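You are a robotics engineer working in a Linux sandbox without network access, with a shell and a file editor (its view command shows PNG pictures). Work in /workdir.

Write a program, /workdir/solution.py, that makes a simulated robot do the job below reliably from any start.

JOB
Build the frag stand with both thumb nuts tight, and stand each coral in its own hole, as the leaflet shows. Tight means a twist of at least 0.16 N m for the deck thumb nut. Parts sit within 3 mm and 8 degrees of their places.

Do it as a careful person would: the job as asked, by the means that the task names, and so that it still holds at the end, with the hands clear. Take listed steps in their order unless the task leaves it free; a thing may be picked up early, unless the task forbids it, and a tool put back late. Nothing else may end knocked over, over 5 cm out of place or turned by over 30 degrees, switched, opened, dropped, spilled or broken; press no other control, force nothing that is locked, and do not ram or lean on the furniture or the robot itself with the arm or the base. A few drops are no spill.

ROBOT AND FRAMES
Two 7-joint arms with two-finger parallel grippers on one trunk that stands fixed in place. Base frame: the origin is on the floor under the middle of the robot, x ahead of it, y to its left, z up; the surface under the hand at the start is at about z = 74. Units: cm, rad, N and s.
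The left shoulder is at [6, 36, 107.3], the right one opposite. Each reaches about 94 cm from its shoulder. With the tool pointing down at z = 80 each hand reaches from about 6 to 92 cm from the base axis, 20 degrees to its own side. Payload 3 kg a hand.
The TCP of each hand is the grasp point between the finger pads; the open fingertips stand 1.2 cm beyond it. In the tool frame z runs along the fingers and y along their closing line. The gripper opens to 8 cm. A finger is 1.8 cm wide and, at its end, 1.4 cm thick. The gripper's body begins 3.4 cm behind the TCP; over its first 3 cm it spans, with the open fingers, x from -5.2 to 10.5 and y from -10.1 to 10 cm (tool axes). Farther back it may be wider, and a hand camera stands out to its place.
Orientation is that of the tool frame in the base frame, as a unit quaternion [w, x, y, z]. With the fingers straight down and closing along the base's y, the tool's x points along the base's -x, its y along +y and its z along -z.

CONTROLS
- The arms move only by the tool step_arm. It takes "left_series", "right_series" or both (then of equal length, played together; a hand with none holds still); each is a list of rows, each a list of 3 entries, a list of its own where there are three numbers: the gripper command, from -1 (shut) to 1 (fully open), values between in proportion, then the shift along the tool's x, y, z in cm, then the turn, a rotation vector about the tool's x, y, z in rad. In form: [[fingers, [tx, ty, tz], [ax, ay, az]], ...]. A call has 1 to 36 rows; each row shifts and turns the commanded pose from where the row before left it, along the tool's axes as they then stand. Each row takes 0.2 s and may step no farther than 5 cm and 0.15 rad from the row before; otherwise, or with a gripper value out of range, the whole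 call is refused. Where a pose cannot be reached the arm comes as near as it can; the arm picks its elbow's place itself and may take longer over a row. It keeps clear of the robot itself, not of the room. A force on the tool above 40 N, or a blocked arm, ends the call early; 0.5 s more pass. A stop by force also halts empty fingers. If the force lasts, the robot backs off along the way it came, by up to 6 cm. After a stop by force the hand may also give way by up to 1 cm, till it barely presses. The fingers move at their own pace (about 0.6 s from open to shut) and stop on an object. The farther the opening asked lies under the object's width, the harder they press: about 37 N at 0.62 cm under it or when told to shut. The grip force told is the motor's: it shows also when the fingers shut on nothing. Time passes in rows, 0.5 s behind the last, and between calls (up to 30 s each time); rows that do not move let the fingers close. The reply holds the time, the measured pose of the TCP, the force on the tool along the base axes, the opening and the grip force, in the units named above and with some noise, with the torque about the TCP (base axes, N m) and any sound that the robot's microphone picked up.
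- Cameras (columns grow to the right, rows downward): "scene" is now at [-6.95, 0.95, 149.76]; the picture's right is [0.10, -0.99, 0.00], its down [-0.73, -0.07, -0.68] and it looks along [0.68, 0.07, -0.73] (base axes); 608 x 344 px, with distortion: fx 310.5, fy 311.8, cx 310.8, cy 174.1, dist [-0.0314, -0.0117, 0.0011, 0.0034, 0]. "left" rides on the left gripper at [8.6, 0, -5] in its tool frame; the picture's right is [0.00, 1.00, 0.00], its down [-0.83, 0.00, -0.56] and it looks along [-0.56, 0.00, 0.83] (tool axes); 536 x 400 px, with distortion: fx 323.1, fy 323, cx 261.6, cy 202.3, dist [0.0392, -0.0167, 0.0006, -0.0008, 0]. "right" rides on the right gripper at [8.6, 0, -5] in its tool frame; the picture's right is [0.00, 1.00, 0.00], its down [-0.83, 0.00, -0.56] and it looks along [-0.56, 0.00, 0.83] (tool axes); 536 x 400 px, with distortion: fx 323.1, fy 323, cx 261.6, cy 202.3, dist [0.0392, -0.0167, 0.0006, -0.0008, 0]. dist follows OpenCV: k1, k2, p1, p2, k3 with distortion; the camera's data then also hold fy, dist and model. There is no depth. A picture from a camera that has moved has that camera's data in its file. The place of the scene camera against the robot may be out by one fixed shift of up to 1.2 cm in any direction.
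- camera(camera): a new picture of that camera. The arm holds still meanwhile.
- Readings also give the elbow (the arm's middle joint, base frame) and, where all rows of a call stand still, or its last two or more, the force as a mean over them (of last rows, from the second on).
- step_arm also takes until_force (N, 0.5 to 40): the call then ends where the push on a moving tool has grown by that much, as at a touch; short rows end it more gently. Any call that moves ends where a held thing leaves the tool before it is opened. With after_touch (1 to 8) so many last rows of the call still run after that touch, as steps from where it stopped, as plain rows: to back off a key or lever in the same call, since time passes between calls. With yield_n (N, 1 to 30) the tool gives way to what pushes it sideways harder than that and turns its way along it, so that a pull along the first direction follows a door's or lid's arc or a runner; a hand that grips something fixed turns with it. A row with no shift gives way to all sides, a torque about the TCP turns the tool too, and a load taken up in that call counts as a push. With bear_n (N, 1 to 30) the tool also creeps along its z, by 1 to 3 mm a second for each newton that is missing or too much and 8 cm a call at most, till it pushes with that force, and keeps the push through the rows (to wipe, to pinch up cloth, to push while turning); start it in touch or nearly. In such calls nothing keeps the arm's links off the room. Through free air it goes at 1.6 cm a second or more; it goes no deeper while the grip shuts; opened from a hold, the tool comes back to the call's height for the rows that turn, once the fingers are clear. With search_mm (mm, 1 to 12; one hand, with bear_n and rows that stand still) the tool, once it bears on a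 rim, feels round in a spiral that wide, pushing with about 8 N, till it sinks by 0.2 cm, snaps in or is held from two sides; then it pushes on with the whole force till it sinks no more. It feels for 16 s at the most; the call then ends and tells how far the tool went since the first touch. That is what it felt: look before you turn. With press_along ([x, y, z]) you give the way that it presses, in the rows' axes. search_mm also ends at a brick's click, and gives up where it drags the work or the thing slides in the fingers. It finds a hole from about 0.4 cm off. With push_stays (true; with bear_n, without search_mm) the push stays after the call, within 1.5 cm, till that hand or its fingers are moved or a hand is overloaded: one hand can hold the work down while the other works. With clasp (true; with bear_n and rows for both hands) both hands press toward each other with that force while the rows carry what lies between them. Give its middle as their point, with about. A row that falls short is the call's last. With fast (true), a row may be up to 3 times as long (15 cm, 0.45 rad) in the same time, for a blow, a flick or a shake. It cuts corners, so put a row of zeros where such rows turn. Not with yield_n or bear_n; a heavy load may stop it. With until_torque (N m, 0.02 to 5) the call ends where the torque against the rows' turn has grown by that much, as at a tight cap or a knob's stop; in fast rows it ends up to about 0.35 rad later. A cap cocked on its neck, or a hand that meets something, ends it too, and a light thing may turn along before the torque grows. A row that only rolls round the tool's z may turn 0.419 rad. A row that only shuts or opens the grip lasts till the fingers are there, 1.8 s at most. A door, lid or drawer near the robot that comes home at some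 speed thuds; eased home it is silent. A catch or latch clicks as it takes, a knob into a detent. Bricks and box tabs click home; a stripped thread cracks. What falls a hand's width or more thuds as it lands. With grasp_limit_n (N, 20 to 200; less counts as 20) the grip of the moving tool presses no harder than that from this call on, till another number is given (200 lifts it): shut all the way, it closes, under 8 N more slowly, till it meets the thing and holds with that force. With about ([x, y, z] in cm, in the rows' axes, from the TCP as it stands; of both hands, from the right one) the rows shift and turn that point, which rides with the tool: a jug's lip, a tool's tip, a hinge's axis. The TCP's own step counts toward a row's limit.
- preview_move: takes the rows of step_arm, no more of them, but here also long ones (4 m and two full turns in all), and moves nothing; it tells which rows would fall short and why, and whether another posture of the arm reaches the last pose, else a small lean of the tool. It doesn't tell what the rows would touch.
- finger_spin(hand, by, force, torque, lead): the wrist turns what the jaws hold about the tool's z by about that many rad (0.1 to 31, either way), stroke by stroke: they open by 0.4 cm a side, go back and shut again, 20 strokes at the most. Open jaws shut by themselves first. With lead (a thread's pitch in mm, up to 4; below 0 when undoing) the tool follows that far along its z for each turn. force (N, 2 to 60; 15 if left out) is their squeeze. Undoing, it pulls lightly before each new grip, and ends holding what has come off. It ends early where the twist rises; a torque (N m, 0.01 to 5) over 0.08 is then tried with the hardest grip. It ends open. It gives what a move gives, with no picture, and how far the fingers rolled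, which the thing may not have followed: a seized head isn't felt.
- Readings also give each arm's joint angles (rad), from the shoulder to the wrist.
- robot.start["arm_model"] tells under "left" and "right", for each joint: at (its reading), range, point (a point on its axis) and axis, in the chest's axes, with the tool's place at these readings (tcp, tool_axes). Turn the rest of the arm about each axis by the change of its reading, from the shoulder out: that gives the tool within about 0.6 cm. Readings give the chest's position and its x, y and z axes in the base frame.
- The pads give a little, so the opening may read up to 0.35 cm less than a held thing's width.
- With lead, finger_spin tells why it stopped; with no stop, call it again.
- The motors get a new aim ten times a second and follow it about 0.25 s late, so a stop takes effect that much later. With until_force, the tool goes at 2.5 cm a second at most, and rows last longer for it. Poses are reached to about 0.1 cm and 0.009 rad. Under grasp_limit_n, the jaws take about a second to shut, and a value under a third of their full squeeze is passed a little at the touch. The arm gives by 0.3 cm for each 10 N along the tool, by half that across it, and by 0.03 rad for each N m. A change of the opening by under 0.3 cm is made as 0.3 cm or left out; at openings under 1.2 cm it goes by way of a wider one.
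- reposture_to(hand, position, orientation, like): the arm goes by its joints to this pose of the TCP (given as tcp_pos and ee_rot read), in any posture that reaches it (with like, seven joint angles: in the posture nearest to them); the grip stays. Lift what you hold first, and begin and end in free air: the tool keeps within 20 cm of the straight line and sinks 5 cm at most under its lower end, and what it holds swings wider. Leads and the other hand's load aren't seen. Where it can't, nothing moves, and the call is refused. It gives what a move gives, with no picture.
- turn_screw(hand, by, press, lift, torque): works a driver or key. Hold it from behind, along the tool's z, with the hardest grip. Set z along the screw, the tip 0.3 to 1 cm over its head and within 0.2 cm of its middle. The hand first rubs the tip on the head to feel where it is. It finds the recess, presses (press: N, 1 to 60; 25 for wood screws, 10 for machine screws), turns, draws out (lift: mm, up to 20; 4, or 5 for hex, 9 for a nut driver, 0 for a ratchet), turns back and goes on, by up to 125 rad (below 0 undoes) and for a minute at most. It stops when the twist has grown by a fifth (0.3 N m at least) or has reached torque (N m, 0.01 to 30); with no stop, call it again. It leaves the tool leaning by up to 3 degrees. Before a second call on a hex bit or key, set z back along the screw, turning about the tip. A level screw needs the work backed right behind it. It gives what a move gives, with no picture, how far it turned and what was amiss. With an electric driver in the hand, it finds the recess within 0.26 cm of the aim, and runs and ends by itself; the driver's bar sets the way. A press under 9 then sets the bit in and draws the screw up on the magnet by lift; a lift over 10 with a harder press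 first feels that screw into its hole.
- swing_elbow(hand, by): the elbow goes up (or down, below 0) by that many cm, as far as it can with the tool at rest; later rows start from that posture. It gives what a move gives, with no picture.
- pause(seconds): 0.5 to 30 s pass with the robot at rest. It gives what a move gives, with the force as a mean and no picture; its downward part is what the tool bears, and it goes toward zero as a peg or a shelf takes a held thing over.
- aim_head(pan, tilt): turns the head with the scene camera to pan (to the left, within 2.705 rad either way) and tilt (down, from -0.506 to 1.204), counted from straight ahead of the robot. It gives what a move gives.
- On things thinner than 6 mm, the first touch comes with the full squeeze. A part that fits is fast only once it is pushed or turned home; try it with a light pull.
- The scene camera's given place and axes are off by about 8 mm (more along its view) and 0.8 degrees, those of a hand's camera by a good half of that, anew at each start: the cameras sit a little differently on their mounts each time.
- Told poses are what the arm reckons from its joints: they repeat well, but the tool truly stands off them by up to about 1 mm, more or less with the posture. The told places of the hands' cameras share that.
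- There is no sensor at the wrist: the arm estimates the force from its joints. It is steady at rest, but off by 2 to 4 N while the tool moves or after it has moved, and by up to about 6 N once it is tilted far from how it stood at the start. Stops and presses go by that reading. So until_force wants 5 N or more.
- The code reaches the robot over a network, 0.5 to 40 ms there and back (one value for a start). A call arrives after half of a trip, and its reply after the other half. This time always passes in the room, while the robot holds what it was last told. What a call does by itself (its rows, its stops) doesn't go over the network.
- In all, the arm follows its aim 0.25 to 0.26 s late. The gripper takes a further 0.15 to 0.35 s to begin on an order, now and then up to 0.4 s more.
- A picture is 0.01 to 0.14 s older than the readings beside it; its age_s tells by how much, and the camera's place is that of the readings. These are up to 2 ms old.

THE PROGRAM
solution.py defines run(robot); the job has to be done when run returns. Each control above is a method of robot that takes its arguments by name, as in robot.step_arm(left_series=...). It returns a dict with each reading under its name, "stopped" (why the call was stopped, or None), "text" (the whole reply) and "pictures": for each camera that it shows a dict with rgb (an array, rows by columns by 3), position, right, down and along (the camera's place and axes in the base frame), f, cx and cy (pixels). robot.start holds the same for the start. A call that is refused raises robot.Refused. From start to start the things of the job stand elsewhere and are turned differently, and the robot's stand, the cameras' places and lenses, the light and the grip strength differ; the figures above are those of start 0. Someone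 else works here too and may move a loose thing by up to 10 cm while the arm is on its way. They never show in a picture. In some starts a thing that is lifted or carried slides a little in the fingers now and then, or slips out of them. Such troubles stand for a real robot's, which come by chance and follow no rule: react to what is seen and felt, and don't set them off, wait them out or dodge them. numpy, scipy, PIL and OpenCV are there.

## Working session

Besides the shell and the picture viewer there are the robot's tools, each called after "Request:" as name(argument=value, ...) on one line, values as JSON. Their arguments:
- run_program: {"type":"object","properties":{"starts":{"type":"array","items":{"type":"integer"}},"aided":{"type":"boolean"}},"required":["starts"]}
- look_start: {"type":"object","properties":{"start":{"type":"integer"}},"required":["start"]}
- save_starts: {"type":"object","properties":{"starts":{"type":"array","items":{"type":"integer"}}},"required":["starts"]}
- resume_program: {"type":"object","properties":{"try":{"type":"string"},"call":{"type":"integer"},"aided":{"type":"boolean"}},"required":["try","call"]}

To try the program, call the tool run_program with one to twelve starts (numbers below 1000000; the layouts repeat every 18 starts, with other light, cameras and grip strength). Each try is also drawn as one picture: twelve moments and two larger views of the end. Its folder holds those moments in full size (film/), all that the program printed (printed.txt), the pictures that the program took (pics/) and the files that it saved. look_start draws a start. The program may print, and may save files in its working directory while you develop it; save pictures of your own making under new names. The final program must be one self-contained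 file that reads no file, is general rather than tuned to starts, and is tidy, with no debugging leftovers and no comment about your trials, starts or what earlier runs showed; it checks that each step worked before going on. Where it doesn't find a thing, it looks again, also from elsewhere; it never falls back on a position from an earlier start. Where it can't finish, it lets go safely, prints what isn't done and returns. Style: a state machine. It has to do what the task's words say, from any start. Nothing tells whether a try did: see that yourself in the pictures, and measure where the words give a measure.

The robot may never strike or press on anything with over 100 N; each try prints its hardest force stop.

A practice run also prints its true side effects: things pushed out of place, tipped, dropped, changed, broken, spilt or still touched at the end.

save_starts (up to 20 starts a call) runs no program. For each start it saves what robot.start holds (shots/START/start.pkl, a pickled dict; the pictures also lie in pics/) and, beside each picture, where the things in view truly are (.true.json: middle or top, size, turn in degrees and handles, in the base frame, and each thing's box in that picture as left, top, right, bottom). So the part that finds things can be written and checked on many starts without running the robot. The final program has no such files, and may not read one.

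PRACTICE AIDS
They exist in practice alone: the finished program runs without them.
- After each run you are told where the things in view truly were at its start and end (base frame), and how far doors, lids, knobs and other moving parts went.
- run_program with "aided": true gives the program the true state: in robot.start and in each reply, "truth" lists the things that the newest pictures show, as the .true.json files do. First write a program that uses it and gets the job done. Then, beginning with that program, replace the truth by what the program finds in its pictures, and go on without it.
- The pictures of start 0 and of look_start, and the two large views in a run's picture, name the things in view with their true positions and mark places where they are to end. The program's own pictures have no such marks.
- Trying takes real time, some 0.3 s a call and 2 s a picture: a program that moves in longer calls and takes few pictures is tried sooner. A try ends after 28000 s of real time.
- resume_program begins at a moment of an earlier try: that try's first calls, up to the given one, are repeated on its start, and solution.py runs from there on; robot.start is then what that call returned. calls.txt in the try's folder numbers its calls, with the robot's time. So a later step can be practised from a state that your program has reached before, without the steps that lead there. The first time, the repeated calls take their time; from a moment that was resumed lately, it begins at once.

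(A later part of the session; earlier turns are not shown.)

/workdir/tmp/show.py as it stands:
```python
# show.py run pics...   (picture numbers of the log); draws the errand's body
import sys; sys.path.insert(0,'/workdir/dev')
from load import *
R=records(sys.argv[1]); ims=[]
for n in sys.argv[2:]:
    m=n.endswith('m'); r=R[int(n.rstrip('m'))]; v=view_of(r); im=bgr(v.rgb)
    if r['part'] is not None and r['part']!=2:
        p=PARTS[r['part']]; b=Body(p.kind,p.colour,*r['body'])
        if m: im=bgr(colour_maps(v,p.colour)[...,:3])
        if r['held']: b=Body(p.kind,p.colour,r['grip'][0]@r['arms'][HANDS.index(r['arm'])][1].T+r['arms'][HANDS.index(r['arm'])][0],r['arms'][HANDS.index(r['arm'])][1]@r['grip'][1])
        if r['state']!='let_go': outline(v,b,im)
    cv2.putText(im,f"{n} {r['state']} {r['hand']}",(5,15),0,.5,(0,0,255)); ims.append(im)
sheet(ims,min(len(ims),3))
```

```bash
cd /workdir/tmp; grep -n "stopped" ../runs/041_start175/log.txt | grep -v TOUCH | cut -c1-330; sed -n '/c532    plan/,/c552/p' ../runs/041_start175/log.txt | cut -c1-220;  sed -n '/c769    plan/,/c790/p' ../runs/041_start175/log.txt | cut -c1-220
```

```text
989:1233.7 c790    . step l n1 p[53.04, 29.39, 75.79] f[0.8, 1.0, -1.9] tz0.09 w3.84 q7 -0.176 q3 0.3  stopped in row 1 (left hand): the force on the tool passed its limit at 44 N (the readings are from after the stop); the commanded pose is now the mea ['stops so far: 1, the hardest at 44 N']
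1598:1809.4 c1253    . step l n4 p[67.76, -8.9, 78.45] f[-0.1, -1.3, 0.7] tz-0.04 w2.87 q7 -2.279 q3 0.4 {'bear_n': 6, 'search_mm': 4} stopped in row 4 (left hand): it sank and bears again, or is held from two sides; the commanded pose is now the measured one ['the left tool went since the first touch: [-0.04, 0.08, -1.42]', 'st
1678:1868.3 c1303    . step l n4 p[67.21, 0.7, 78.5] f[0.0, 1.8, 1.4] tz0.0 w2.87 q7 -2.302 q3 0.5 {'bear_n': 6, 'search_mm': 4} stopped in row 4 (left hand): it sank and bears again, or is held from two sides; the commanded pose is now the measured one ['the left tool went since the first touch: [-0.08, 0.09, -1.45]', 'stops so
1720:1907.5 c1331    . step r n4 p[66.94, 5.32, 78.47] f[0.1, -2.3, 0.1] tz-0.11 w2.87 q7 -2.929 q3 0.4 {'bear_n': 6, 'search_mm': 4} stopped in row 4 (right hand): it sank and bears again, or is held from two sides; the commanded pose is now the measured one ['the right tool went since the first touch: [-0.08, -0.02, -1.46]', '
 774.4 c532    plan pink branch coral left lean 118 cost 1.3 open 7.92078182558677 at [51.92 32.42 76.15] tilt 106 SHIFT
 774.4 c532    cpu 7
 774.4 c532 == approach pink branch coral
 798.9 c534    . step r n11 p[38.14, -50.02, 107.96] f[1.1, -0.3, -0.2] tz0.0 w8.0 q7 -0.309 q3 -0.2   
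 802.0 c536    . step l n9 p[52.56, 29.46, 84.57] f[-0.2, 0.8, 0.0] tz0.08 w7.94 q7 1.688 q3 0.2   
 802.0 c537    pic 135 left
 807.5 c539    . step l n25 p[53.12, 29.48, 84.61] f[-0.2, 0.5, 0.1] tz0.01 w7.94 q7 -1.536 q3 0.8   
 807.5 c540    pic 136 left
 810.8 c542    . step l n10 p[52.96, 29.11, 82.61] f[-1.2, 0.8, -0.3] tz0.08 w7.94 q7 -2.679 q3 0.9   
 810.8 c543    pic 137 left
 810.8 c544    sight ok score 0.89 err [ 0.02 -0.07 -0.  ] tilt 98/98 yaw 3.0
 810.8 c544 == take pink branch coral
 813.5 c545    . step l n5 p[52.9, 29.11, 77.77] f[-1.4, -0.7, -0.2] tz0.15 w7.94 q7 -2.777 q3 0.9 {'until_force': 10.0}  
 813.5 c546    pic 138 left
 813.5 c547    sight ok score 0.88 err [ 0.   -0.08 -0.  ] tilt 97/98 yaw 3.0
 814.5 c548    . step l n1 p[52.93, 29.15, 77.07] f[-0.6, 0.4, -1.3] tz0.01 w7.94 q7 -2.794 q3 0.8   
 815.9 c549    . step l n4 p[52.91, 29.06, 76.16] f[-0.8, 0.2, 0.7] tz-0.1 w7.94 q7 -2.779 q3 0.8 {'until_force': 8.0} stopped in row 4 (left hand): TOUCH 
 815.9 c549 !! TROUBLE take the left hand met something beside the pink branch coral score 0.88 share 0.7 hshare 0.55
 815.9 c549 == recover pink branch coral
 817.4 c550    . paus {'seconds': 1.0}  
 820.7 c551    . step l n14 p[52.88, 29.16, 83.12] f[-0.4, 1.0, -1.4] tz0.07 w7.94 q7 -2.876 q3 1.1 {'until_force': 12.0}  
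 820.7 c551 == survey 
 829.2 c553    . step l n36 p[38.07, 50.1, 108.01] f[-1.7, 0.7, 0.3] tz0.07 w7.94 q7 0.223 q3 2.3   
 834.3 c554    . repo l n0 p[38.05, 50.03, 107.97] f[-0.5, 0.3, -0.3] tz-0.02 w7.94 q7 -0.421 q3 0.0 {'position': [38.0, 50.0, 108.0], 'orientation': [0.0, 0.0, 1.0, 0.0], 'like': [-0.41252522580257645, -0.6, 0.0, 2.7, 0
 835.0 c556    . step l n1 p[37.94, 50.01, 107.98] f[-0.6, 0.9, -0.3] tz0.04 w7.94 q7 -0.421 q3 0.0   
 837.0 c557    . step l n3 p[44.0, 40.01, 107.96] f[-1.7, -0.5, -0.5] tz0.0 w7.94 q7 -0.14 q3 0.2 r n3 p[43.93, -40.1, 108.04] f[0.2, -1.6, 0.0] tz-0.05 w8.0 q7 -0.086 q3 -0.0   
 837.0 c558    pic 139 left
 837.0 c559    pic 140 right
 838.8 c560    . step l n6 p[41.88, 16.97, 102.96] f[-0.9, 0.1, -0.7] tz0.13 w7.94 q7 -0.044 q3 0.5 r n6 p[41.86, -17.01, 102.97] f[2.2, -1.8, 1.2] tz-0.07 w8.0 q7 0.009 q3 0.3   
 838.8 c561    pic 141 left
 838.8 c562    pic 142 right
 840.9 c563    . step l n7 p[56.02, 22.0, 101.97] f[-1.4, 1.2, 0.4] tz0.07 w7.94 q7 -0.852 q3 0.4 r n7 p[55.97, -22.0, 101.97] f[1.4, -1.2, 0.7] tz0.01 w8.0 q7 -0.853 q3 0.2   
 840.9 c564    pic 143 left
 840.9 c565    pic 144 right
 843.2 c566    . step l n4 p[72.94, 22.04, 103.96] f[0.1, 0.7, 0.5] tz0.03 w7.94 q7 -0.639 q3 0.3 r n4 p[73.05, -21.89, 103.99] f[0.3, -2.1, 0.9] tz-0.14 w8.0 q7 -0.695 q3 0.1   
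 843.2 c567    pic 145 left
 843.2 c568    pic 146 right
 846.2 c569    . step l n11 p[69.93, 46.02, 111.97] f[0.5, 0.9, -1.5] tz0.23 w7.94 q7 0.117 q3 0.1 r n11 p[70.03, -45.94, 112.01] f[-0.8, -0.9, -0.1] tz-0.06 w8.0 q7 0.058 q3 -0.1   
 846.2 c570    pic 147 left
 846.2 c571    pic 148 right
 848.3 c572    . step l n8 p[55.96, 30.03, 103.04] f[-0.6, 0.8, -1.3] tz0.06 w7.94 q7 1.119 q3 0.2 r n8 p[56.01, -29.99, 102.96] f[1.3, -0.2, 0.4] tz0.09 w8.0 q7 1.138 q3 -0.1   
 848.3 c573    pic 149 left
 848.3 c574    pic 150 right
 850.9 c575    . step l n10 p[65.94, 3.96, 106.01] f[-1.6, 1.3, 0.0] tz0.09 w7.94 q7 0.541 q3 0.4 r n10 p[52.03, -48.01, 108.07] f[-0.7, -0.8, 0.3] tz0.04 w8.0 q7 0.209 q3 -0.3   
 850.9 c576    pic 151 left
 850.9 c577    pic 152 right
 853.7 c578    . step l n11 p[51.95, 47.98, 107.97] f[-1.2, 0.5, -0.6] tz0.05 w7.94 q7 0.192 q3 0.0 r n11 p[49.97, -2.01, 106.02] f[1.1, -1.0, 0.5] tz-0.04 w8.0 q7 0.565 q3 0.2   
 853.7 c579    pic 153 left
 853.7 c580    pic 154 right
 853.7 c580    world Scenery(base=Plate(x=(63.814457953230395), y=(-2.0379898780414862), yaw=(1.6293790422465928), top=77.0), deck=Plate(x=(60.52011902592362), y=(-2.2312022793806183), yaw=(1.6293790422465928), top=81.8)
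 [('red dome cor', array([64.43, 39.66, 74.  ]), 0.0), ('orange polyp', array([81.25, 38.97, 74.  ]), 0.0), ('yellow dome ', array([ 51.34, -34.19,  74.  ]), 0.0), ('yellow branc', array([ 80.55, -35.5 ,  74.  ]), 0.0), 
 853.7 c580    cpu 18
 853.7 c580 == choose 
 853.7 c580    plan pink branch coral left lean 125 cost 1.3 open 7.326442334970027 at [51.96 32.44 76.1 ] tilt 105 SHIFT
 853.7 c580    cpu 7
 853.7 c580 == approach pink branch coral
 880.5 c582    . step r n12 p[38.08, -49.96, 108.0] f[-0.4, 0.1, 1.0] tz0.0 w8.0 q7 -0.199 q3 -0.4   
 885.2 c584    . step l n21 p[52.98, 29.37, 84.57] f[-0.5, 1.3, -0.3] tz0.03 w7.35 q7 -1.489 q3 0.2   
 885.2 c585    pic 155 left
 891.0 c587    . step l n26 p[52.7, 29.35, 84.61] f[0.4, 0.7, -0.4] tz0.04 w7.35 q7 1.326 q3 -0.0   
 891.0 c588    pic 156 left
 898.6 c590    . step l n35 p[52.91, 29.23, 82.48] f[1.1, -0.4, 0.8] tz0.06 w7.35 q7 -2.808 q3 0.6   
 898.6 c591    pic 157 left
 898.6 c592    sight ok score 0.89 err [ 0.04 -0.06  0.06] tilt 98/98 yaw 3.0
 898.6 c592 == take pink branch coral
 901.3 c593    . step l n5 p[52.84, 29.18, 77.83] f[0.3, 1.4, -0.5] tz0.03 w7.35 q7 -2.862 q3 0.6 {'until_force': 10.0}  
 901.3 c594    pic 158 left
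 901.3 c595    sight ok score 0.89 err [ 0.03 -0.07  0.03] tilt 97/98 yaw 3.0
 902.4 c596    . step l n1 p[52.85, 29.23, 77.23] f[0.4, 1.0, -0.4] tz0.06 w7.35 q7 -2.896 q3 0.6   
 903.9 c597    . step l n4 p[52.93, 29.17, 76.15] f[-0.1, 0.7, 0.1] tz-0.04 w7.35 q7 -2.875 q3 0.5 {'until_force': 8.0} stopped in row 4 (left hand): TOUCH 
 903.9 c597 !! TROUBLE take the left hand met something beside the pink branch coral score 0.89 share 0.7 hshare 0.55
 903.9 c597 == recover pink branch coral
 905.4 c598    . paus {'seconds': 1.0}  
 908.7 c599    . step l n14 p[52.92, 29.19, 83.14] f[-0.4, 0.7, -0.7] tz0.03 w7.35 q7 -2.993 q3 0.9 {'until_force': 12.0}  
 908.7 c599 == survey 
 917.0 c601    . step l n36 p[38.05, 50.04, 107.91] f[-1.0, 1.8, -0.3] tz0.13 w7.35 q7 0.251 q3 2.3   
 922.1 c602    . repo l n0 p[38.01, 50.07, 107.96] f[-0.8, 0.7, -0.9] tz0.14 w7.35 q7 -0.419 q3 0.0 {'position': [38.0125, 50.01, 107.97749999999999], 'orientation': [0.0, -8.326673291841539e-17, 0.999999968750021, -0.00
 924.2 c603    . repo r n0 p[38.05, -49.95, 108.0] f[0.6, -1.4, 0.7] tz0.0 w8.0 q7 -0.412 q3 0.0 {'position': [38.044999999999995, -49.980000000000004, 107.9975], 'orientation': [0.00043749968042032815, 6.245003061869532
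 926.1 c604    . step l n3 p[43.96, 39.97, 107.99] f[-0.5, -0.2, -0.1] tz0.06 w7.94 q7 -0.145 q3 0.2 r n3 p[44.02, -40.05, 108.02] f[1.7, 0.3, -0.3] tz0.04 w8.0 q7 -0.143 q3 0.2   
 926.1 c605    pic 159 left
 926.1 c606    pic 160 right
 928.8 c607    . step l n6 p[42.06, 16.94, 103.03] f[-1.8, 0.6, -1.5] tz0.05 w7.94 q7 -0.049 q3 0.5 r n6 p[42.02, -17.01, 103.12] f[2.2, -1.4, 1.0] tz-0.15 w8.0 q7 -0.049 q3 0.5   
 928.8 c608    pic 161 left
 928.8 c609    pic 162 right
 930.8 c610    . step l n7 p[56.03, 22.0, 102.03] f[-0.3, 0.7, 0.4] tz0.08 w7.94 q7 -0.859 q3 0.4 r n7 p[56.01, -22.07, 102.07] f[1.8, -1.7, -0.3] tz-0.04 w8.0 q7 -0.857 q3 0.4   
 930.8 c611    pic 163 left
 930.8 c612    pic 164 right
 932.2 c613    . step l n4 p[73.02, 21.98, 104.06] f[0.4, 0.3, -0.4] tz0.07 w7.94 q7 -0.625 q3 0.3 r n4 p[73.07, -21.96, 104.12] f[2.1, -0.8, 0.3] tz-0.15 w8.0 q7 -0.63 q3 0.3   
 932.2 c614    pic 165 left
 932.2 c615    pic 166 right
 935.0 c616    . step l n11 p[69.96, 45.97, 111.94] f[-0.5, 0.8, 0.1] tz0.2 w7.94 q7 0.113 q3 0.1 r n11 p[69.9, -46.04, 112.03] f[1.1, -0.5, -0.3] tz-0.03 w8.0 q7 0.11 q3 0.1   
 935.0 c617    pic 167 left
 935.0 c618    pic 168 right
 937.9 c619    . step l n8 p[55.96, 30.09, 103.0] f[-0.8, 1.2, 0.2] tz0.14 w7.94 q7 1.115 q3 0.2 r n8 p[56.07, -30.03, 102.97] f[2.2, -1.6, 2.3] tz0.08 w8.0 q7 1.124 q3 0.2   
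 937.9 c620    pic 169 left
 937.9 c621    pic 170 right
 940.5 c622    . step l n10 p[65.98, 4.05, 105.92] f[0.0, 0.5, 0.9] tz0.16 w7.94 q7 0.543 q3 0.4 r n10 p[51.96, -48.02, 107.99] f[-0.5, -1.0, 1.4] tz0.01 w8.0 q7 0.202 q3 -0.1   
 940.5 c623    pic 171 left
 940.5 c624    pic 172 right
 943.2 c625    . step l n11 p[51.99, 48.03, 108.08] f[-0.8, 0.4, 0.1] tz0.08 w7.94 q7 0.194 q3 0.1 r n11 p[50.04, -2.01, 106.0] f[1.5, -3.2, 0.3] tz-0.17 w8.0 q7 0.586 q3 0.4   
 943.2 c626    pic 173 left
 943.2 c627    pic 174 right
 943.2 c627    world Scenery(base=Plate(x=(63.842933684955234), y=(-2.0207515120793293), yaw=(1.630388401432232), top=77.0), deck=Plate(x=(60.548791456473346), y=(-2.217288985687765), yaw=(1.630388401432232), top=81.8), 
 [('red dome cor', array([64.41, 39.7 , 74.  ]), 0.0), ('orange polyp', array([81.18, 38.98, 74.  ]), 0.0), ('yellow dome ', array([ 51.37, -34.16,  74.  ]), 0.0), ('yellow branc', array([ 80.55, -35.48,  74.  ]), 0.0), 
 943.2 c627    cpu 16
 943.2 c627 == choose 
 943.2 c627    plan pink branch coral left lean 127 cost 1.3 open 7.997062490541431 at [51.92 32.44 76.24] tilt 107 SHIFT
 943.2 c627    cpu 7
 943.2 c627 == approach pink branch coral
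 969.4 c629    . step r n12 p[38.0, -49.99, 107.98] f[0.9, 0.6, -0.1] tz-0.03 w8.0 q7 -0.302 q3 -0.2   
 974.1 c631    . step l n21 p[53.01, 29.38, 84.58] f[-0.6, 1.1, 0.6] tz0.04 w7.94 q7 -1.51 q3 0.2   
 974.1 c632    pic 175 left
 979.9 c634    . step l n26 p[52.64, 29.37, 84.65] f[-0.4, 0.1, -1.8] tz-0.01 w7.94 q7 1.321 q3 -0.1   
 979.9 c635    pic 176 left
 987.4 c637    . step l n35 p[52.84, 29.22, 82.47] f[-0.5, 0.6, 0.2] tz-0.07 w7.94 q7 -2.831 q3 0.6   
 987.4 c638    pic 177 left
 987.4 c639    sight ok score 0.89 err [ 0.05 -0.1   0.05] tilt 99/98 yaw 3.0
 987.4 c639 == take pink branch coral
 990.1 c640    . step l n5 p[52.84, 29.11, 77.86] f[0.4, 1.1, -0.5] tz0.04 w7.94 q7 -2.934 q3 0.6 {'until_force': 10.0}  
 990.1 c641    pic 178 left
 990.1 c642    sight ok score 0.89 err [ 0.05 -0.11  0.05] tilt 97/98 yaw 3.0
 991.2 c643    . step l n1 p[52.87, 29.13, 77.21] f[-0.4, -0.3, 0.2] tz0.08 w7.94 q7 -2.967 q3 0.6   
 992.5 c644    . step l n4 p[52.88, 29.25, 76.33] f[-0.9, 1.4, -0.2] tz0.02 w7.96 q7 -2.953 q3 0.6 {'until_force': 8.0} stopped in row 4 (left hand): TOUCH 
 992.5 c644 !! TROUBLE take the left hand met something beside the pink branch coral score 0.89 share 0.7 hshare 0.55
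 992.5 c644 == recover pink branch coral
 994.0 c645    . paus {'seconds': 1.0}  
 997.3 c646    . step l n14 p[52.9, 29.26, 83.31] f[-1.0, 0.4, -1.4] tz-0.06 w7.94 q7 -3.053 q3 0.9 {'until_force': 12.0}  
 997.3 c646 == survey 
1004.7 c648    . step l n32 p[38.05, 50.07, 107.95] f[-0.2, 0.0, -0.5] tz0.02 w7.94 q7 0.199 q3 2.3   
1010.2 c649    . repo l n0 p[38.04, 50.08, 108.02] f[0.1, -0.4, 0.4] tz0.1 w7.94 q7 -0.419 q3 0.0 {'position': [38.0125, 50.0175, 107.9875], 'orientation': [-0.00024999957031381526, 0.0, 0.9999998437505249, -0.0004999991
1012.0 c650    . step l n3 p[43.91, 39.94, 107.98] f[-0.9, 0.9, -1.2] tz-0.03 w7.94 q7 -0.147 q3 0.2 r n3 p[43.9, -40.06, 108.07] f[1.5, -1.4, 1.1] tz-0.06 w8.0 q7 -0.086 q3 0.0   
1012.0 c651    pic 179 left
1012.0 c652    pic 180 right
1014.5 c653    . step l n6 p[41.92, 16.94, 103.09] f[-0.8, 1.3, -0.3] tz0.01 w7.94 q7 -0.051 q3 0.5 r n6 p[41.97, -17.06, 102.98] f[0.3, -1.2, 0.7] tz-0.14 w8.0 q7 0.007 q3 0.3   
1014.5 c654    pic 181 left
1014.5 c655    pic 182 right
1016.5 c656    . step l n7 p[55.93, 21.98, 102.04] f[-0.4, 0.2, -0.2] tz0.02 w7.94 q7 -0.857 q3 0.4 r n7 p[55.95, -22.09, 102.0] f[1.5, 1.3, 1.9] tz-0.06 w8.0 q7 -0.852 q3 0.2   
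1016.5 c657    pic 183 left
1016.5 c658    pic 184 right
1018.6 c659    . step l n4 p[72.92, 21.9, 104.01] f[-0.9, 1.0, 0.3] tz-0.13 w7.94 q7 -0.637 q3 0.3 r n4 p[72.9, -22.03, 104.02] f[0.8, -0.5, 0.5] tz-0.15 w8.0 q7 -0.693 q3 0.1   
1018.6 c660    pic 185 left
1018.6 c661    pic 186 right
1022.2 c662    . step l n11 p[70.01, 45.94, 111.9] f[-0.6, 1.0, -0.5] tz0.26 w7.94 q7 0.103 q3 0.1 r n11 p[70.01, -45.98, 111.9] f[1.3, -2.4, 0.4] tz0.01 w8.0 q7 0.061 q3 -0.1   
1022.2 c663    pic 187 left
1022.2 c664    pic 188 right
1024.5 c665    . step l n8 p[55.99, 29.94, 103.03] f[-0.4, 0.6, -0.3] tz-0.01 w7.94 q7 1.119 q3 0.2 r n8 p[56.02, -29.97, 102.91] f[1.0, -1.7, 2.4] tz0.01 w8.0 q7 1.136 q3 -0.1   
1024.5 c666    pic 189 left
1024.5 c667    pic 190 right
1027.1 c668    . step l n10 p[66.01, 3.93, 106.04] f[-0.7, 1.1, 0.0] tz0.09 w7.94 q7 0.546 q3 0.4 r n10 p[51.98, -48.02, 107.94] f[0.0, -1.1, -0.3] tz0.02 w8.0 q7 0.209 q3 -0.3   
1027.1 c669    pic 191 left
1027.1 c670    pic 192 right
1030.6 c671    . step l n11 p[52.08, 47.83, 108.01] f[-0.9, 1.0, -0.6] tz-0.03 w7.94 q7 0.202 q3 0.0 r n11 p[50.12, -2.07, 105.95] f[1.3, -1.6, 0.0] tz-0.1 w8.0 q7 0.559 q3 0.2   
1030.6 c672    pic 193 left
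1030.6 c673    pic 194 right
1030.6 c673    world Scenery(base=Plate(x=(63.8355918588336), y=(-2.05385899371465), yaw=(1.629952293262897), top=77.0), deck=Plate(x=(60.54136423201361), y=(-2.2489598463420664), yaw=(1.629952293262897), top=81.8), rack
 [('red dome cor', array([64.44, 39.7 , 74.  ]), 0.0), ('orange polyp', array([81.24, 38.98, 74.  ]), 0.0), ('yellow dome ', array([ 51.34, -34.18,  74.  ]), 0.0), ('yellow branc', array([ 80.54, -35.47,  74.  ]), 0.0), 
1030.6 c673    cpu 16
1030.6 c673 == choose 
1030.6 c673    plan pink branch coral left lean 126 cost 1.3 open 7.313105497572678 at [51.96 32.41 76.18] tilt 106 SHIFT
1030.6 c673    cpu 7
1030.6 c673 == approach pink branch coral
1055.9 c675    . step r n12 p[37.98, -49.96, 107.97] f[1.9, 0.1, 1.4] tz0.01 w8.0 q7 -0.199 q3 -0.3   
1060.7 c677    . step l n21 p[53.15, 29.19, 84.66] f[-0.7, -0.1, 0.0] tz-0.03 w7.35 q7 -1.491 q3 0.3   
1060.7 c678    pic 195 left
< truncated lines 169-964 >
...9 q3 0.3   ['stops so far: 1, the hardest at 44 N']
1856.2 c1295 == carry orange polyp coral
1859.8 c1297    . step l n14 p[67.25, 0.56, 85.09] f[-0.1, 0.4, -1.0] tz-0.03 w2.87 q7 -2.302 q3 0.5   ['stops so far: 1, the hardest at 44 N']
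1859.8 c1297    put cost 2.1 open 3.3000000000000003
1859.8 c1297 == line_up orange polyp coral
1859.8 c1298    pic 379 left
1859.8 c1298    load share 0.67 moved [ 0.01  0.01 -0.05] [-0. -0.] toolerr [-0.09  0.02 -0.04] tilt 0/0
1859.8 c1298    follow [63.8  -2.01 93.66] share 0.61 (array([-0.  , -0.01]), 94.0)
1861.8 c1299    . step l n4 p[67.23, 0.58, 82.32] f[0.0, 0.8, -0.5] tz-0.01 w2.87 q7 -2.306 q3 0.5 {'until_force': 10.0}  ['stops so far: 1, the hardest at 44 N']
1861.8 c1300    pic 380 left
1861.8 c1300    load share 0.69 moved [0.03 0.01 0.02] [-0. -0.] toolerr [-0.08  0.    0.05] tilt 0/0
1861.8 c1300    follow [63.85 -2.01 93.73] share 0.54 (array([ 0.05, -0.01]), 94.0)
1863.3 c1301    . step l n2 p[67.28, 0.62, 80.68] f[-0.9, 0.3, -1.4] tz0.04 w2.87 q7 -2.306 q3 0.5 {'until_force': 10.0}  ['stops so far: 1, the hardest at 44 N']
1863.3 c1301 == set_down orange polyp coral
1864.9 c1302    . step l n14 p[67.28, 0.61, 79.93] f[-0.3, 1.0, -0.4] tz-0.1 w2.87 q7 -2.306 q3 0.5 {'until_force': 5.0} stopped in row 6 (left hand): TOUCH ['stops so far: 1, the hardest at 44 N']
1868.3 c1303    . step l n4 p[67.21, 0.7, 78.5] f[0.0, 1.8, 1.4] tz0.0 w2.87 q7 -2.302 q3 0.5 {'bear_n': 6, 'search_mm': 4} stopped in row 4 (left hand): it sank and bears again, or is held from two sides; the commanded 
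1868.3 c1303    height 0.04 -> let_go
1868.3 c1303 == let_go orange polyp coral
1869.4 c1304    . step l n1 p[67.21, 0.7, 78.49] f[0.0, 1.5, 0.6] tz-0.01 w3.27 q7 -2.302 q3 0.5   ['stops so far: 1, the hardest at 44 N']
1870.9 c1305    . step l n5 p[67.24, 0.67, 80.91] f[0.1, -0.7, -0.4] tz-0.04 w3.27 q7 -2.302 q3 0.5 {'until_force': 12.0}  ['stops so far: 1, the hardest at 44 N']
1871.8 c1306    . step l n2 p[67.21, 0.68, 85.52] f[0.2, 0.3, -1.0] tz0.06 w3.27 q7 -2.302 q3 0.5   ['stops so far: 1, the hardest at 44 N']
1871.8 c1307    pic 381 left
1871.8 c1307    follow [63.85 -2.02 93.62] share 0.59 (array([ 0.05, -0.02]), 94.0)
1871.8 c1307    placed score 0.93 err [-0.01 -0.09  0.  ] tilt 0/0 yaw 64.0
1871.8 c1307 == choose orange polyp coral
1871.8 c1307    plan yellow dome coral right lean -10 cost 3.0 open 4.45 at [ 51.36 -34.18  74.  ] tilt 0 home
1871.8 c1307 == approach yellow dome coral
1878.5 c1309    . step l n24 p[37.91, 50.04, 108.0] f[-0.3, 1.6, 1.1] tz0.01 w3.27 q7 -0.499 q3 0.1   ['stops so far: 1, the hardest at 44 N']
1881.4 c1311    . step r n8 p[51.25, -34.09, 84.12] f[2.4, 0.8, -0.2] tz0.02 w4.43 q7 -0.787 q3 0.0   ['stops so far: 1, the hardest at 44 N']
1881.4 c1312    pic 382 right
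1881.4 c1313    sight ok score 0.93 err [ 0.18 -0.03  0.  ] tilt 0/0 yaw -46.0
1881.4 c1313 == take yellow dome coral
1884.0 c1314    . step r n5 p[51.29, -34.04, 79.28] f[1.9, -1.0, 1.0] tz0.12 w4.43 q7 -0.869 q3 0.1 {'until_force': 10.0}  ['stops so far: 1, the hardest at 44 N']
1884.0 c1315    pic 383 right
1884.0 c1316    sight ok score 0.94 err [ 0.21 -0.02  0.  ] tilt 0/0 yaw -46.0
1884.9 c1317    . step r n1 p[51.4, -34.1, 78.63] f[2.3, -0.5, 0.5] tz0.12 w4.43 q7 -0.894 q3 0.2   ['stops so far: 1, the hardest at 44 N']
1885.6 c1318    . step r n1 p[51.47, -34.06, 78.58] f[2.5, 0.4, -0.6] tz0.05 w4.43 q7 -0.885 q3 0.2   ['stops so far: 1, the hardest at 44 N']
1886.9 c1319    . step r n4 p[51.51, -34.03, 77.05] f[2.4, 0.4, 0.4] tz0.04 w4.43 q7 -0.897 q3 0.2 {'until_force': 8.0}  ['stops so far: 1, the hardest at 44 N']
1888.5 c1320    . step r n1 p[51.51, -34.03, 77.05] f[2.3, 0.6, 0.5] tz0.02 w2.87 q7 -0.897 q3 0.2   ['stops so far: 1, the hardest at 44 N']
1888.5 c1320 == lift yellow dome coral
1890.0 c1321    . step r n5 p[51.44, -34.05, 79.55] f[1.6, 0.3, 0.3] tz-0.05 w2.87 q7 -0.869 q3 0.1 {'until_force': 12.0}  ['stops so far: 1, the hardest at 44 N']
1890.9 c1322    . step r n2 p[51.47, -34.02, 84.05] f[2.4, -0.2, -1.1] tz0.03 w2.87 q7 -0.789 q3 0.1   ['stops so far: 1, the hardest at 44 N']
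1890.9 c1322 == carry yellow dome coral
1898.2 c1324    . step r n33 p[67.06, 5.32, 85.03] f[0.7, 0.2, 1.0] tz-0.03 w2.87 q7 -2.929 q3 0.4   ['stops so far: 1, the hardest at 44 N']
1898.2 c1324    put cost 2.4 open 3.3000000000000003
1898.2 c1324 == line_up yellow dome coral
1898.2 c1325    pic 384 right
1898.2 c1325    load share 0.62 moved [-0.02  0.01  0.02] [-0. -0.] toolerr [-0.1   0.09  0.05] tilt 0/0
1898.2 c1325    follow [63.84 -2.04 93.57] share 0.56 (array([ 0.04, -0.04]), 94.0)
1900.2 c1326    . step r n4 p[66.99, 5.26, 82.2] f[1.8, -0.7, 1.4] tz-0.15 w2.87 q7 -2.927 q3 0.4 {'until_force': 10.0}  ['stops so far: 1, the hardest at 44 N']
1900.2 c1327    pic 385 right
1900.2 c1327    load share 0.64 moved [-0.02  0.04 -0.01] [ 0. -0.] toolerr [-0.06  0.1   0.06] tilt 0/0
1900.2 c1327    follow [63.87 -2.05 93.61] share 0.57 (array([ 0.07, -0.05]), 94.0)
1901.7 c1328    . step r n3 p[67.09, 5.32, 80.73] f[2.1, -0.8, 0.7] tz-0.07 w2.87 q7 -2.927 q3 0.4 {'until_force': 10.0}  ['stops so far: 1, the hardest at 44 N']
1902.4 c1329    . step r n1 p[66.99, 5.32, 80.59] f[1.0, 0.3, 0.9] tz-0.06 w2.87 q7 -2.925 q3 0.4   ['stops so far: 1, the hardest at 44 N']
1902.4 c1329 == set_down yellow dome coral
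1904.1 c1330    . step r n14 p[67.02, 5.33, 79.93] f[1.4, 0.0, 0.4] tz0.04 w2.87 q7 -2.927 q3 0.4 {'until_force': 5.0} stopped in row 6 (right hand): TOUCH ['stops so far: 1, the hardest at 44 N']
1907.5 c1331    . step r n4 p[66.94, 5.32, 78.47] f[0.1, -2.3, 0.1] tz-0.11 w2.87 q7 -2.929 q3 0.4 {'bear_n': 6, 'search_mm': 4} stopped in row 4 (right hand): it sank and bears again, or is held from two sides; the comm
1907.5 c1331    height 0.02 -> let_go
1907.5 c1331 == let_go yellow dome coral
1908.7 c1332    . step r n1 p[66.94, 5.32, 78.47] f[-0.4, -1.8, -0.3] tz0.0 w3.27 q7 -2.929 q3 0.4   ['stops so far: 1, the hardest at 44 N']
1910.2 c1333    . step r n5 p[66.93, 5.28, 80.95] f[1.0, -0.3, 0.0] tz-0.13 w3.27 q7 -2.927 q3 0.4 {'until_force': 12.0}  ['stops so far: 1, the hardest at 44 N']
1911.2 c1334    . step r n2 p[66.93, 5.26, 85.49] f[1.5, -2.0, -0.5] tz-0.08 w3.27 q7 -2.929 q3 0.4   ['stops so far: 1, the hardest at 44 N']
1911.2 c1335    pic 386 right
1911.2 c1335    follow [63.89 -2.11 93.47] share 0.52 (array([ 0.09, -0.11]), 93.0)
1911.2 c1335    placed score 0.96 err [ 0.04 -0.2   0.  ] tilt 0/0 yaw 133.0
1911.2 c1335 == choose yellow dome coral
1911.2 c1335    plan purple polyp coral left lean -20 cost 1.3 open 4.45 at [46.92 25.99 74.  ] tilt 0 home
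1911.2 c1335 == approach purple polyp coral
1919.5 c1337    . step r n29 p[38.15, -50.01, 107.98] f[1.6, 0.5, -0.1] tz-0.09 w3.27 q7 -0.424 q3 0.0   ['stops so far: 1, the hardest at 44 N']
1923.0 c1339    . step l n14 p[46.81, 25.99, 84.13] f[0.7, 1.3, -1.5] tz-0.07 w4.46 q7 -2.128 q3 0.1   ['stops so far: 1, the hardest at 44 N']
1923.0 c1340    pic 387 left
1923.0 c1341    sight ok score 0.91 err [-0.03 -0.11  0.  ] tilt 0/0 yaw -177.0
1923.0 c1341 == take purple polyp coral
1925.5 c1342    . step l n5 p[46.86, 25.96, 79.34] f[-0.1, 1.1, 0.0] tz-0.02 w4.46 q7 -2.281 q3 0.2 {'until_force': 10.0}  ['stops so far: 1, the hardest at 44 N']
1925.5 c1343    pic 388 left
1925.5 c1344    sight ok score 0.85 err [-0.02 -0.11  0.  ] tilt 0/0 yaw -177.0
1926.3 c1345    . step l n1 p[46.81, 26.0, 78.67] f[0.2, 1.5, -0.2] tz-0.01 w4.46 q7 -2.304 q3 0.2   ['stops so far: 1, the hardest at 44 N']
1927.6 c1346    . step l n4 p[46.88, 25.98, 77.16] f[0.7, 0.6, -0.7] tz0.06 w4.46 q7 -2.354 q3 0.2 {'until_force': 8.0}  ['stops so far: 1, the hardest at 44 N']
1929.2 c1347    . step l n1 p[46.87, 25.98, 77.16] f[0.9, 0.9, 0.3] tz-0.04 w2.87 q7 -2.353 q3 0.2   ['stops so far: 1, the hardest at 44 N']
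1929.2 c1347 == lift purple polyp coral
1930.7 c1348    . step l n5 p[46.85, 25.99, 79.76] f[0.7, 0.6, -0.1] tz-0.14 w2.87 q7 -2.264 q3 0.2 {'until_force': 12.0}  ['stops so far: 1, the hardest at 44 N']
1931.6 c1349    . step l n2 p[46.81, 26.02, 84.1] f[0.5, 0.2, -0.5] tz-0.01 w2.87 q7 -2.122 q3 0.2   ['stops so far: 1, the hardest at 44 N']
1931.6 c1349 == carry purple polyp coral
1934.8 c1351    . step l n13 p[66.87, 10.21, 85.24] f[1.2, 1.1, -0.3] tz0.02 w2.85 q7 -2.103 q3 0.2   ['stops so far: 1, the hardest at 44 N']
1934.8 c1351    put cost 0.3 open 3.75
1934.8 c1351 == line_up purple polyp coral
1934.8 c1352    pic 389 left
1934.8 c1352    load share 0.55 moved [ 0.03  0.01 -0.07] [-0.01 -0.  ] toolerr [-0.09 -0.01 -0.01] tilt 1/1
1934.8 c1352    follow [63.79 -2.03 93.56] share 0.53 (array([-0.01, -0.03]), 93.0)
1936.8 c1353    . step l n4 p[66.83, 10.29, 82.35] f[0.2, 0.5, -0.8] tz-0.07 w2.85 q7 -2.117 q3 0.2 {'until_force': 10.0}  ['stops so far: 1, the hardest at 44 N']
1936.8 c1354    pic 390 left
1936.8 c1354    load share 0.63 moved [-0.    0.02 -0.02] [ 0. -0.] toolerr [-0.01 -0.01 -0.07] tilt 1/1
1936.8 c1354    follow [63.81 -2.01 93.6 ] share 0.48 (array([ 0.01, -0.01]), 93.0)
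1938.3 c1355    . step l n3 p[66.83, 10.3, 80.69] f[0.1, 0.1, -2.1] tz0.05 w2.85 q7 -2.115 q3 0.2 {'until_force': 10.0}  ['stops so far: 1, the hardest at 44 N']
1938.3 c1355 == set_down purple polyp coral
1941.4 c1356    . step l n14 p[66.82, 10.28, 78.58] f[0.1, 1.2, 0.1] tz0.16 w2.85 q7 -2.121 q3 0.2 {'until_force': 5.0} stopped in row 13 (left hand): TOUCH ['stops so far: 1, the hardest at 44 N']
1941.4 c1356    height 0.09 -> let_go
1941.4 c1356 == let_go purple polyp coral
1942.5 c1357    . step l n1 p[66.77, 10.28, 78.58] f[-0.3, 1.8, 0.3] tz0.16 w3.74 q7 -2.121 q3 0.2   ['stops so far: 1, the hardest at 44 N']
1944.0 c1358    . step l n5 p[66.76, 10.26, 81.1] f[0.1, 0.9, -0.6] tz0.07 w3.74 q7 -2.108 q3 0.2 {'until_force': 12.0}  ['stops so far: 1, the hardest at 44 N']
1944.9 c1359    . step l n2 p[66.73, 10.25, 85.53] f[0.1, -0.5, -0.6] tz0.0 w3.74 q7 -2.087 q3 0.2   ['stops so far: 1, the hardest at 44 N']
1944.9 c1360    pic 391 left
1944.9 c1360    follow [63.82 -1.96 93.57] share 0.5 (array([0.02, 0.04]), 93.0)
1944.9 c1360    placed score 0.91 err [0.07 0.05 0.  ] tilt 0/0 yaw 146.0
1944.9 c1360 == choose purple polyp coral
1944.9 c1360 == survey 
1949.6 c1362    . step l n19 p[38.01, 50.13, 107.92] f[-0.5, 0.3, -1.5] tz-0.01 w3.74 q7 -0.365 q3 -0.1   ['stops so far: 1, the hardest at 44 N']
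1951.4 c1363    . step l n3 p[43.99, 39.97, 107.95] f[0.8, -0.5, -1.2] tz-0.05 w7.98 q7 -0.113 q3 0.1 r n3 p[44.06, -39.94, 107.9] f[2.5, -0.5, -0.5] tz0.11 w8.0 q7 -0.143 q3 0.2   ['stops so far: 1, the hardest at 44 N'
1951.4 c1364    pic 392 left
1951.4 c1365    pic 393 right
1954.0 c1366    . step l n6 p[41.9, 17.02, 102.95] f[-0.2, 0.1, 0.2] tz-0.07 w7.98 q7 -0.024 q3 0.4 r n6 p[42.0, -17.02, 102.88] f[2.2, -0.5, -0.6] tz0.0 w8.0 q7 -0.051 q3 0.5   ['stops so far: 1, the hardest at 44 N']
1954.0 c1367    pic 394 left
1954.0 c1368    pic 395 right
1955.9 c1369    . step l n7 p[55.97, 22.02, 102.04] f[0.0, 1.5, 0.0] tz-0.07 w7.98 q7 -0.848 q3 0.3 r n7 p[55.98, -22.09, 102.0] f[1.2, -1.1, 1.7] tz0.03 w8.0 q7 -0.853 q3 0.4   ['stops so far: 1, the hardest at 44 N']
1955.9 c1370    pic 396 left
1955.9 c1371    pic 397 right
1957.4 c1372    . step l n4 p[73.01, 21.94, 103.92] f[-0.5, -0.2, -0.4] tz-0.04 w7.98 q7 -0.665 q3 0.2 r n4 p[73.06, -22.02, 104.07] f[0.9, -1.6, -0.8] tz-0.04 w8.0 q7 -0.628 q3 0.4   ['stops so far: 1, the hardest at 44
1957.4 c1373    pic 398 left
1957.4 c1374    pic 399 right
1960.1 c1375    . step l n11 p[69.92, 45.99, 112.04] f[-0.7, 0.6, -0.7] tz-0.03 w7.98 q7 0.082 q3 -0.0 r n11 p[69.95, -46.08, 111.99] f[1.8, -1.4, 0.6] tz-0.05 w8.0 q7 0.113 q3 0.1   ['stops so far: 1, the hardest at 44 
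1960.1 c1376    pic 400 left
1960.1 c1377    pic 401 right
1962.3 c1378    . step l n8 p[55.96, 30.03, 102.97] f[0.9, 0.1, -0.5] tz0.0 w7.98 q7 1.127 q3 0.0 r n8 p[56.01, -30.03, 102.93] f[2.9, -3.4, 1.4] tz0.05 w8.0 q7 1.121 q3 0.2   ['stops so far: 1, the hardest at 44 N']
1962.3 c1379    pic 402 left
1962.3 c1380    pic 403 right
1964.8 c1381    . step l n10 p[65.96, 4.0, 106.07] f[0.2, 0.5, -0.6] tz0.03 w7.98 q7 0.508 q3 0.3 r n10 p[52.0, -47.95, 108.01] f[1.9, -2.3, -0.5] tz0.09 w8.0 q7 0.202 q3 -0.1   ['stops so far: 1, the hardest at 44 N']
1964.8 c1382    pic 404 left
1964.8 c1383    pic 405 right
1968.3 c1384    . step l n11 p[52.02, 47.93, 107.99] f[0.1, 0.1, -2.0] tz0.14 w7.98 q7 0.202 q3 -0.1 r n11 p[49.91, -2.06, 105.93] f[2.7, -0.4, 1.3] tz0.01 w8.0 q7 0.592 q3 0.4   ['stops so far: 1, the hardest at 44 N']
1968.3 c1385    pic 406 left
1968.3 c1386    pic 407 right
1968.3 c1386    world Scenery(base=Plate(x=(63.83579487368287), y=(-2.0918102767861018), yaw=(1.629569991080384), top=77.0), deck=Plate(x=(60.54149290011678), y=(-2.2856517247752905), yaw=(1.629569991080384), top=81.8), 
 []
1968.3 c1386    cpu 6
1968.3 c1386 == choose 
1968.3 c1386 == finish 
1975.7 c1388    . step l n6 p[37.99, 49.99, 108.0] f[-0.1, 1.3, 0.3] tz0.01 w7.98 q7 -0.326 q3 -0.1   ['stops so far: 1, the hardest at 44 N']
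1978.6 c1390    . step r n11 p[38.02, -50.04, 107.92] f[1.2, -0.6, -0.2] tz-0.01 w8.0 q7 -0.316 q3 -0.2   ['stops so far: 1, the hardest at 44 N']
1199.4 c769    plan pink branch coral left lean -119 cost 1.3 open 7.983033137791907 at [51.94 32.44 76.15] tilt 106 SHIFT
1199.4 c769    cpu 6
1199.4 c769 == approach pink branch coral
1220.9 c771    . step r n12 p[37.91, -50.05, 108.04] f[0.9, 0.2, 1.2] tz0.05 w8.0 q7 -0.209 q3 -0.3   
1223.0 c773    . step l n8 p[54.24, 33.94, 84.64] f[-0.9, 1.9, -0.6] tz-0.02 w7.94 q7 -0.145 q3 0.2   
1223.0 c774    pic 235 left
1224.1 c776    . step l n3 p[51.68, 24.33, 84.54] f[0.4, 2.3, -0.5] tz-0.06 w7.94 q7 0.087 q3 0.3   
1224.1 c777    pic 236 left
1225.1 c779    . step l n2 p[52.96, 29.15, 82.57] f[-1.3, 0.5, -1.4] tz-0.04 w7.94 q7 -0.014 q3 0.2   
1225.1 c780    pic 237 left
1225.1 c781    sight ok score 0.81 err [ 0.11 -0.1   0.  ] tilt 101/98 yaw 3.0
1225.1 c781 == take pink branch coral
1227.7 c782    . step l n5 p[53.04, 29.13, 77.88] f[0.1, 0.9, -0.2] tz-0.04 w7.94 q7 -0.134 q3 0.3 {'until_force': 10.0}  
1227.7 c783    pic 238 left
1227.7 c784    sight ok score 0.81 err [ 0.11 -0.1   0.01] tilt 100/98 yaw 3.0
1228.7 c785    . step l n1 p[53.04, 29.04, 77.19] f[-0.7, 1.3, -1.1] tz0.03 w7.94 q7 -0.157 q3 0.3   
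1230.4 c786    . step l n4 p[53.09, 29.1, 75.91] f[0.5, 1.0, 0.4] tz0.01 w7.96 q7 -0.15 q3 0.3 {'until_force': 8.0} stopped in row 4 (left hand): TOUCH 
1231.1 c787    . step l n1 p[53.06, 29.1, 75.89] f[1.1, 0.7, 4.0] tz-0.03 w7.94 q7 -0.15 q3 0.3   
1231.8 c788    . step l n1 p[53.08, 29.09, 75.86] f[1.1, 0.4, 8.6] tz-0.08 w7.92 q7 -0.14 q3 0.3   
1232.5 c789    . step l n1 p[53.08, 29.1, 75.87] f[1.4, 0.3, 10.8] tz-0.09 w7.92 q7 -0.143 q3 0.3   
1233.7 c790    . step l n1 p[53.04, 29.39, 75.79] f[0.8, 1.0, -1.9] tz0.09 w3.84 q7 -0.176 q3 0.3  stopped in row 1 (left hand): the force on the tool passed its limit at 44 N (the readings are from after the stop); the 
```

```bash
cd /workdir; python tmp/show.py 041_start175 135 137 138 237 238 239; grep -n "REST" dev/*.py | grep -v built | cut -c1-200
```

```text
dev/p1_base.py:28:DECK_REST_TOP, DECK_TOP, DECK_HALF = 76.6, 81.8, (15.0, 2.5)
dev/p1_base.py:31:REST_TOP, REST_HALF = 74.6, (11.0, 2.0)
dev/p1_base.py:32:REST_BARS, BAR_HALF = (-6.9, 6.9), (0.6, 2.0)
dev/p2_view.py:96:        return values, cv2.remap(mask, pixels, None, cv2.INTER_NEAREST) > 0
dev/p2_view.py:225:    for pattern, pitch, top, least in ((DECK_HOLES + DECK_EYES, 4.6, DECK_REST_TOP, 6),
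dev/p2_view.py:237:    decks = [p for p in plates if p.top == DECK_REST_TOP]
dev/p3_plates.py:152:    for top in (DECK_REST_TOP, TABLE + THICK, BASE_TOP + THICK, 79.5):
dev/p3_plates.py:198:            slabs.append((replace(self.rest, top=REST_TOP), REST_HALF, TABLE))
dev/p3_plates.py:199:            slabs += [(Plate(*self.rest.at(u, 0.0)[:2], self.rest.yaw, self.rest.top), BAR_HALF, TABLE) for u in REST_BARS]
dev/p6_plan.py:397:            fallen = scenery.deck is not None and scenery.deck.top < DECK_REST_TOP
dev/p7_job.py:406:            world.scenery.deck = mounted_deck(seat.plate) if seat.final else replace(seat.plate, top=DECK_REST_TOP)
```

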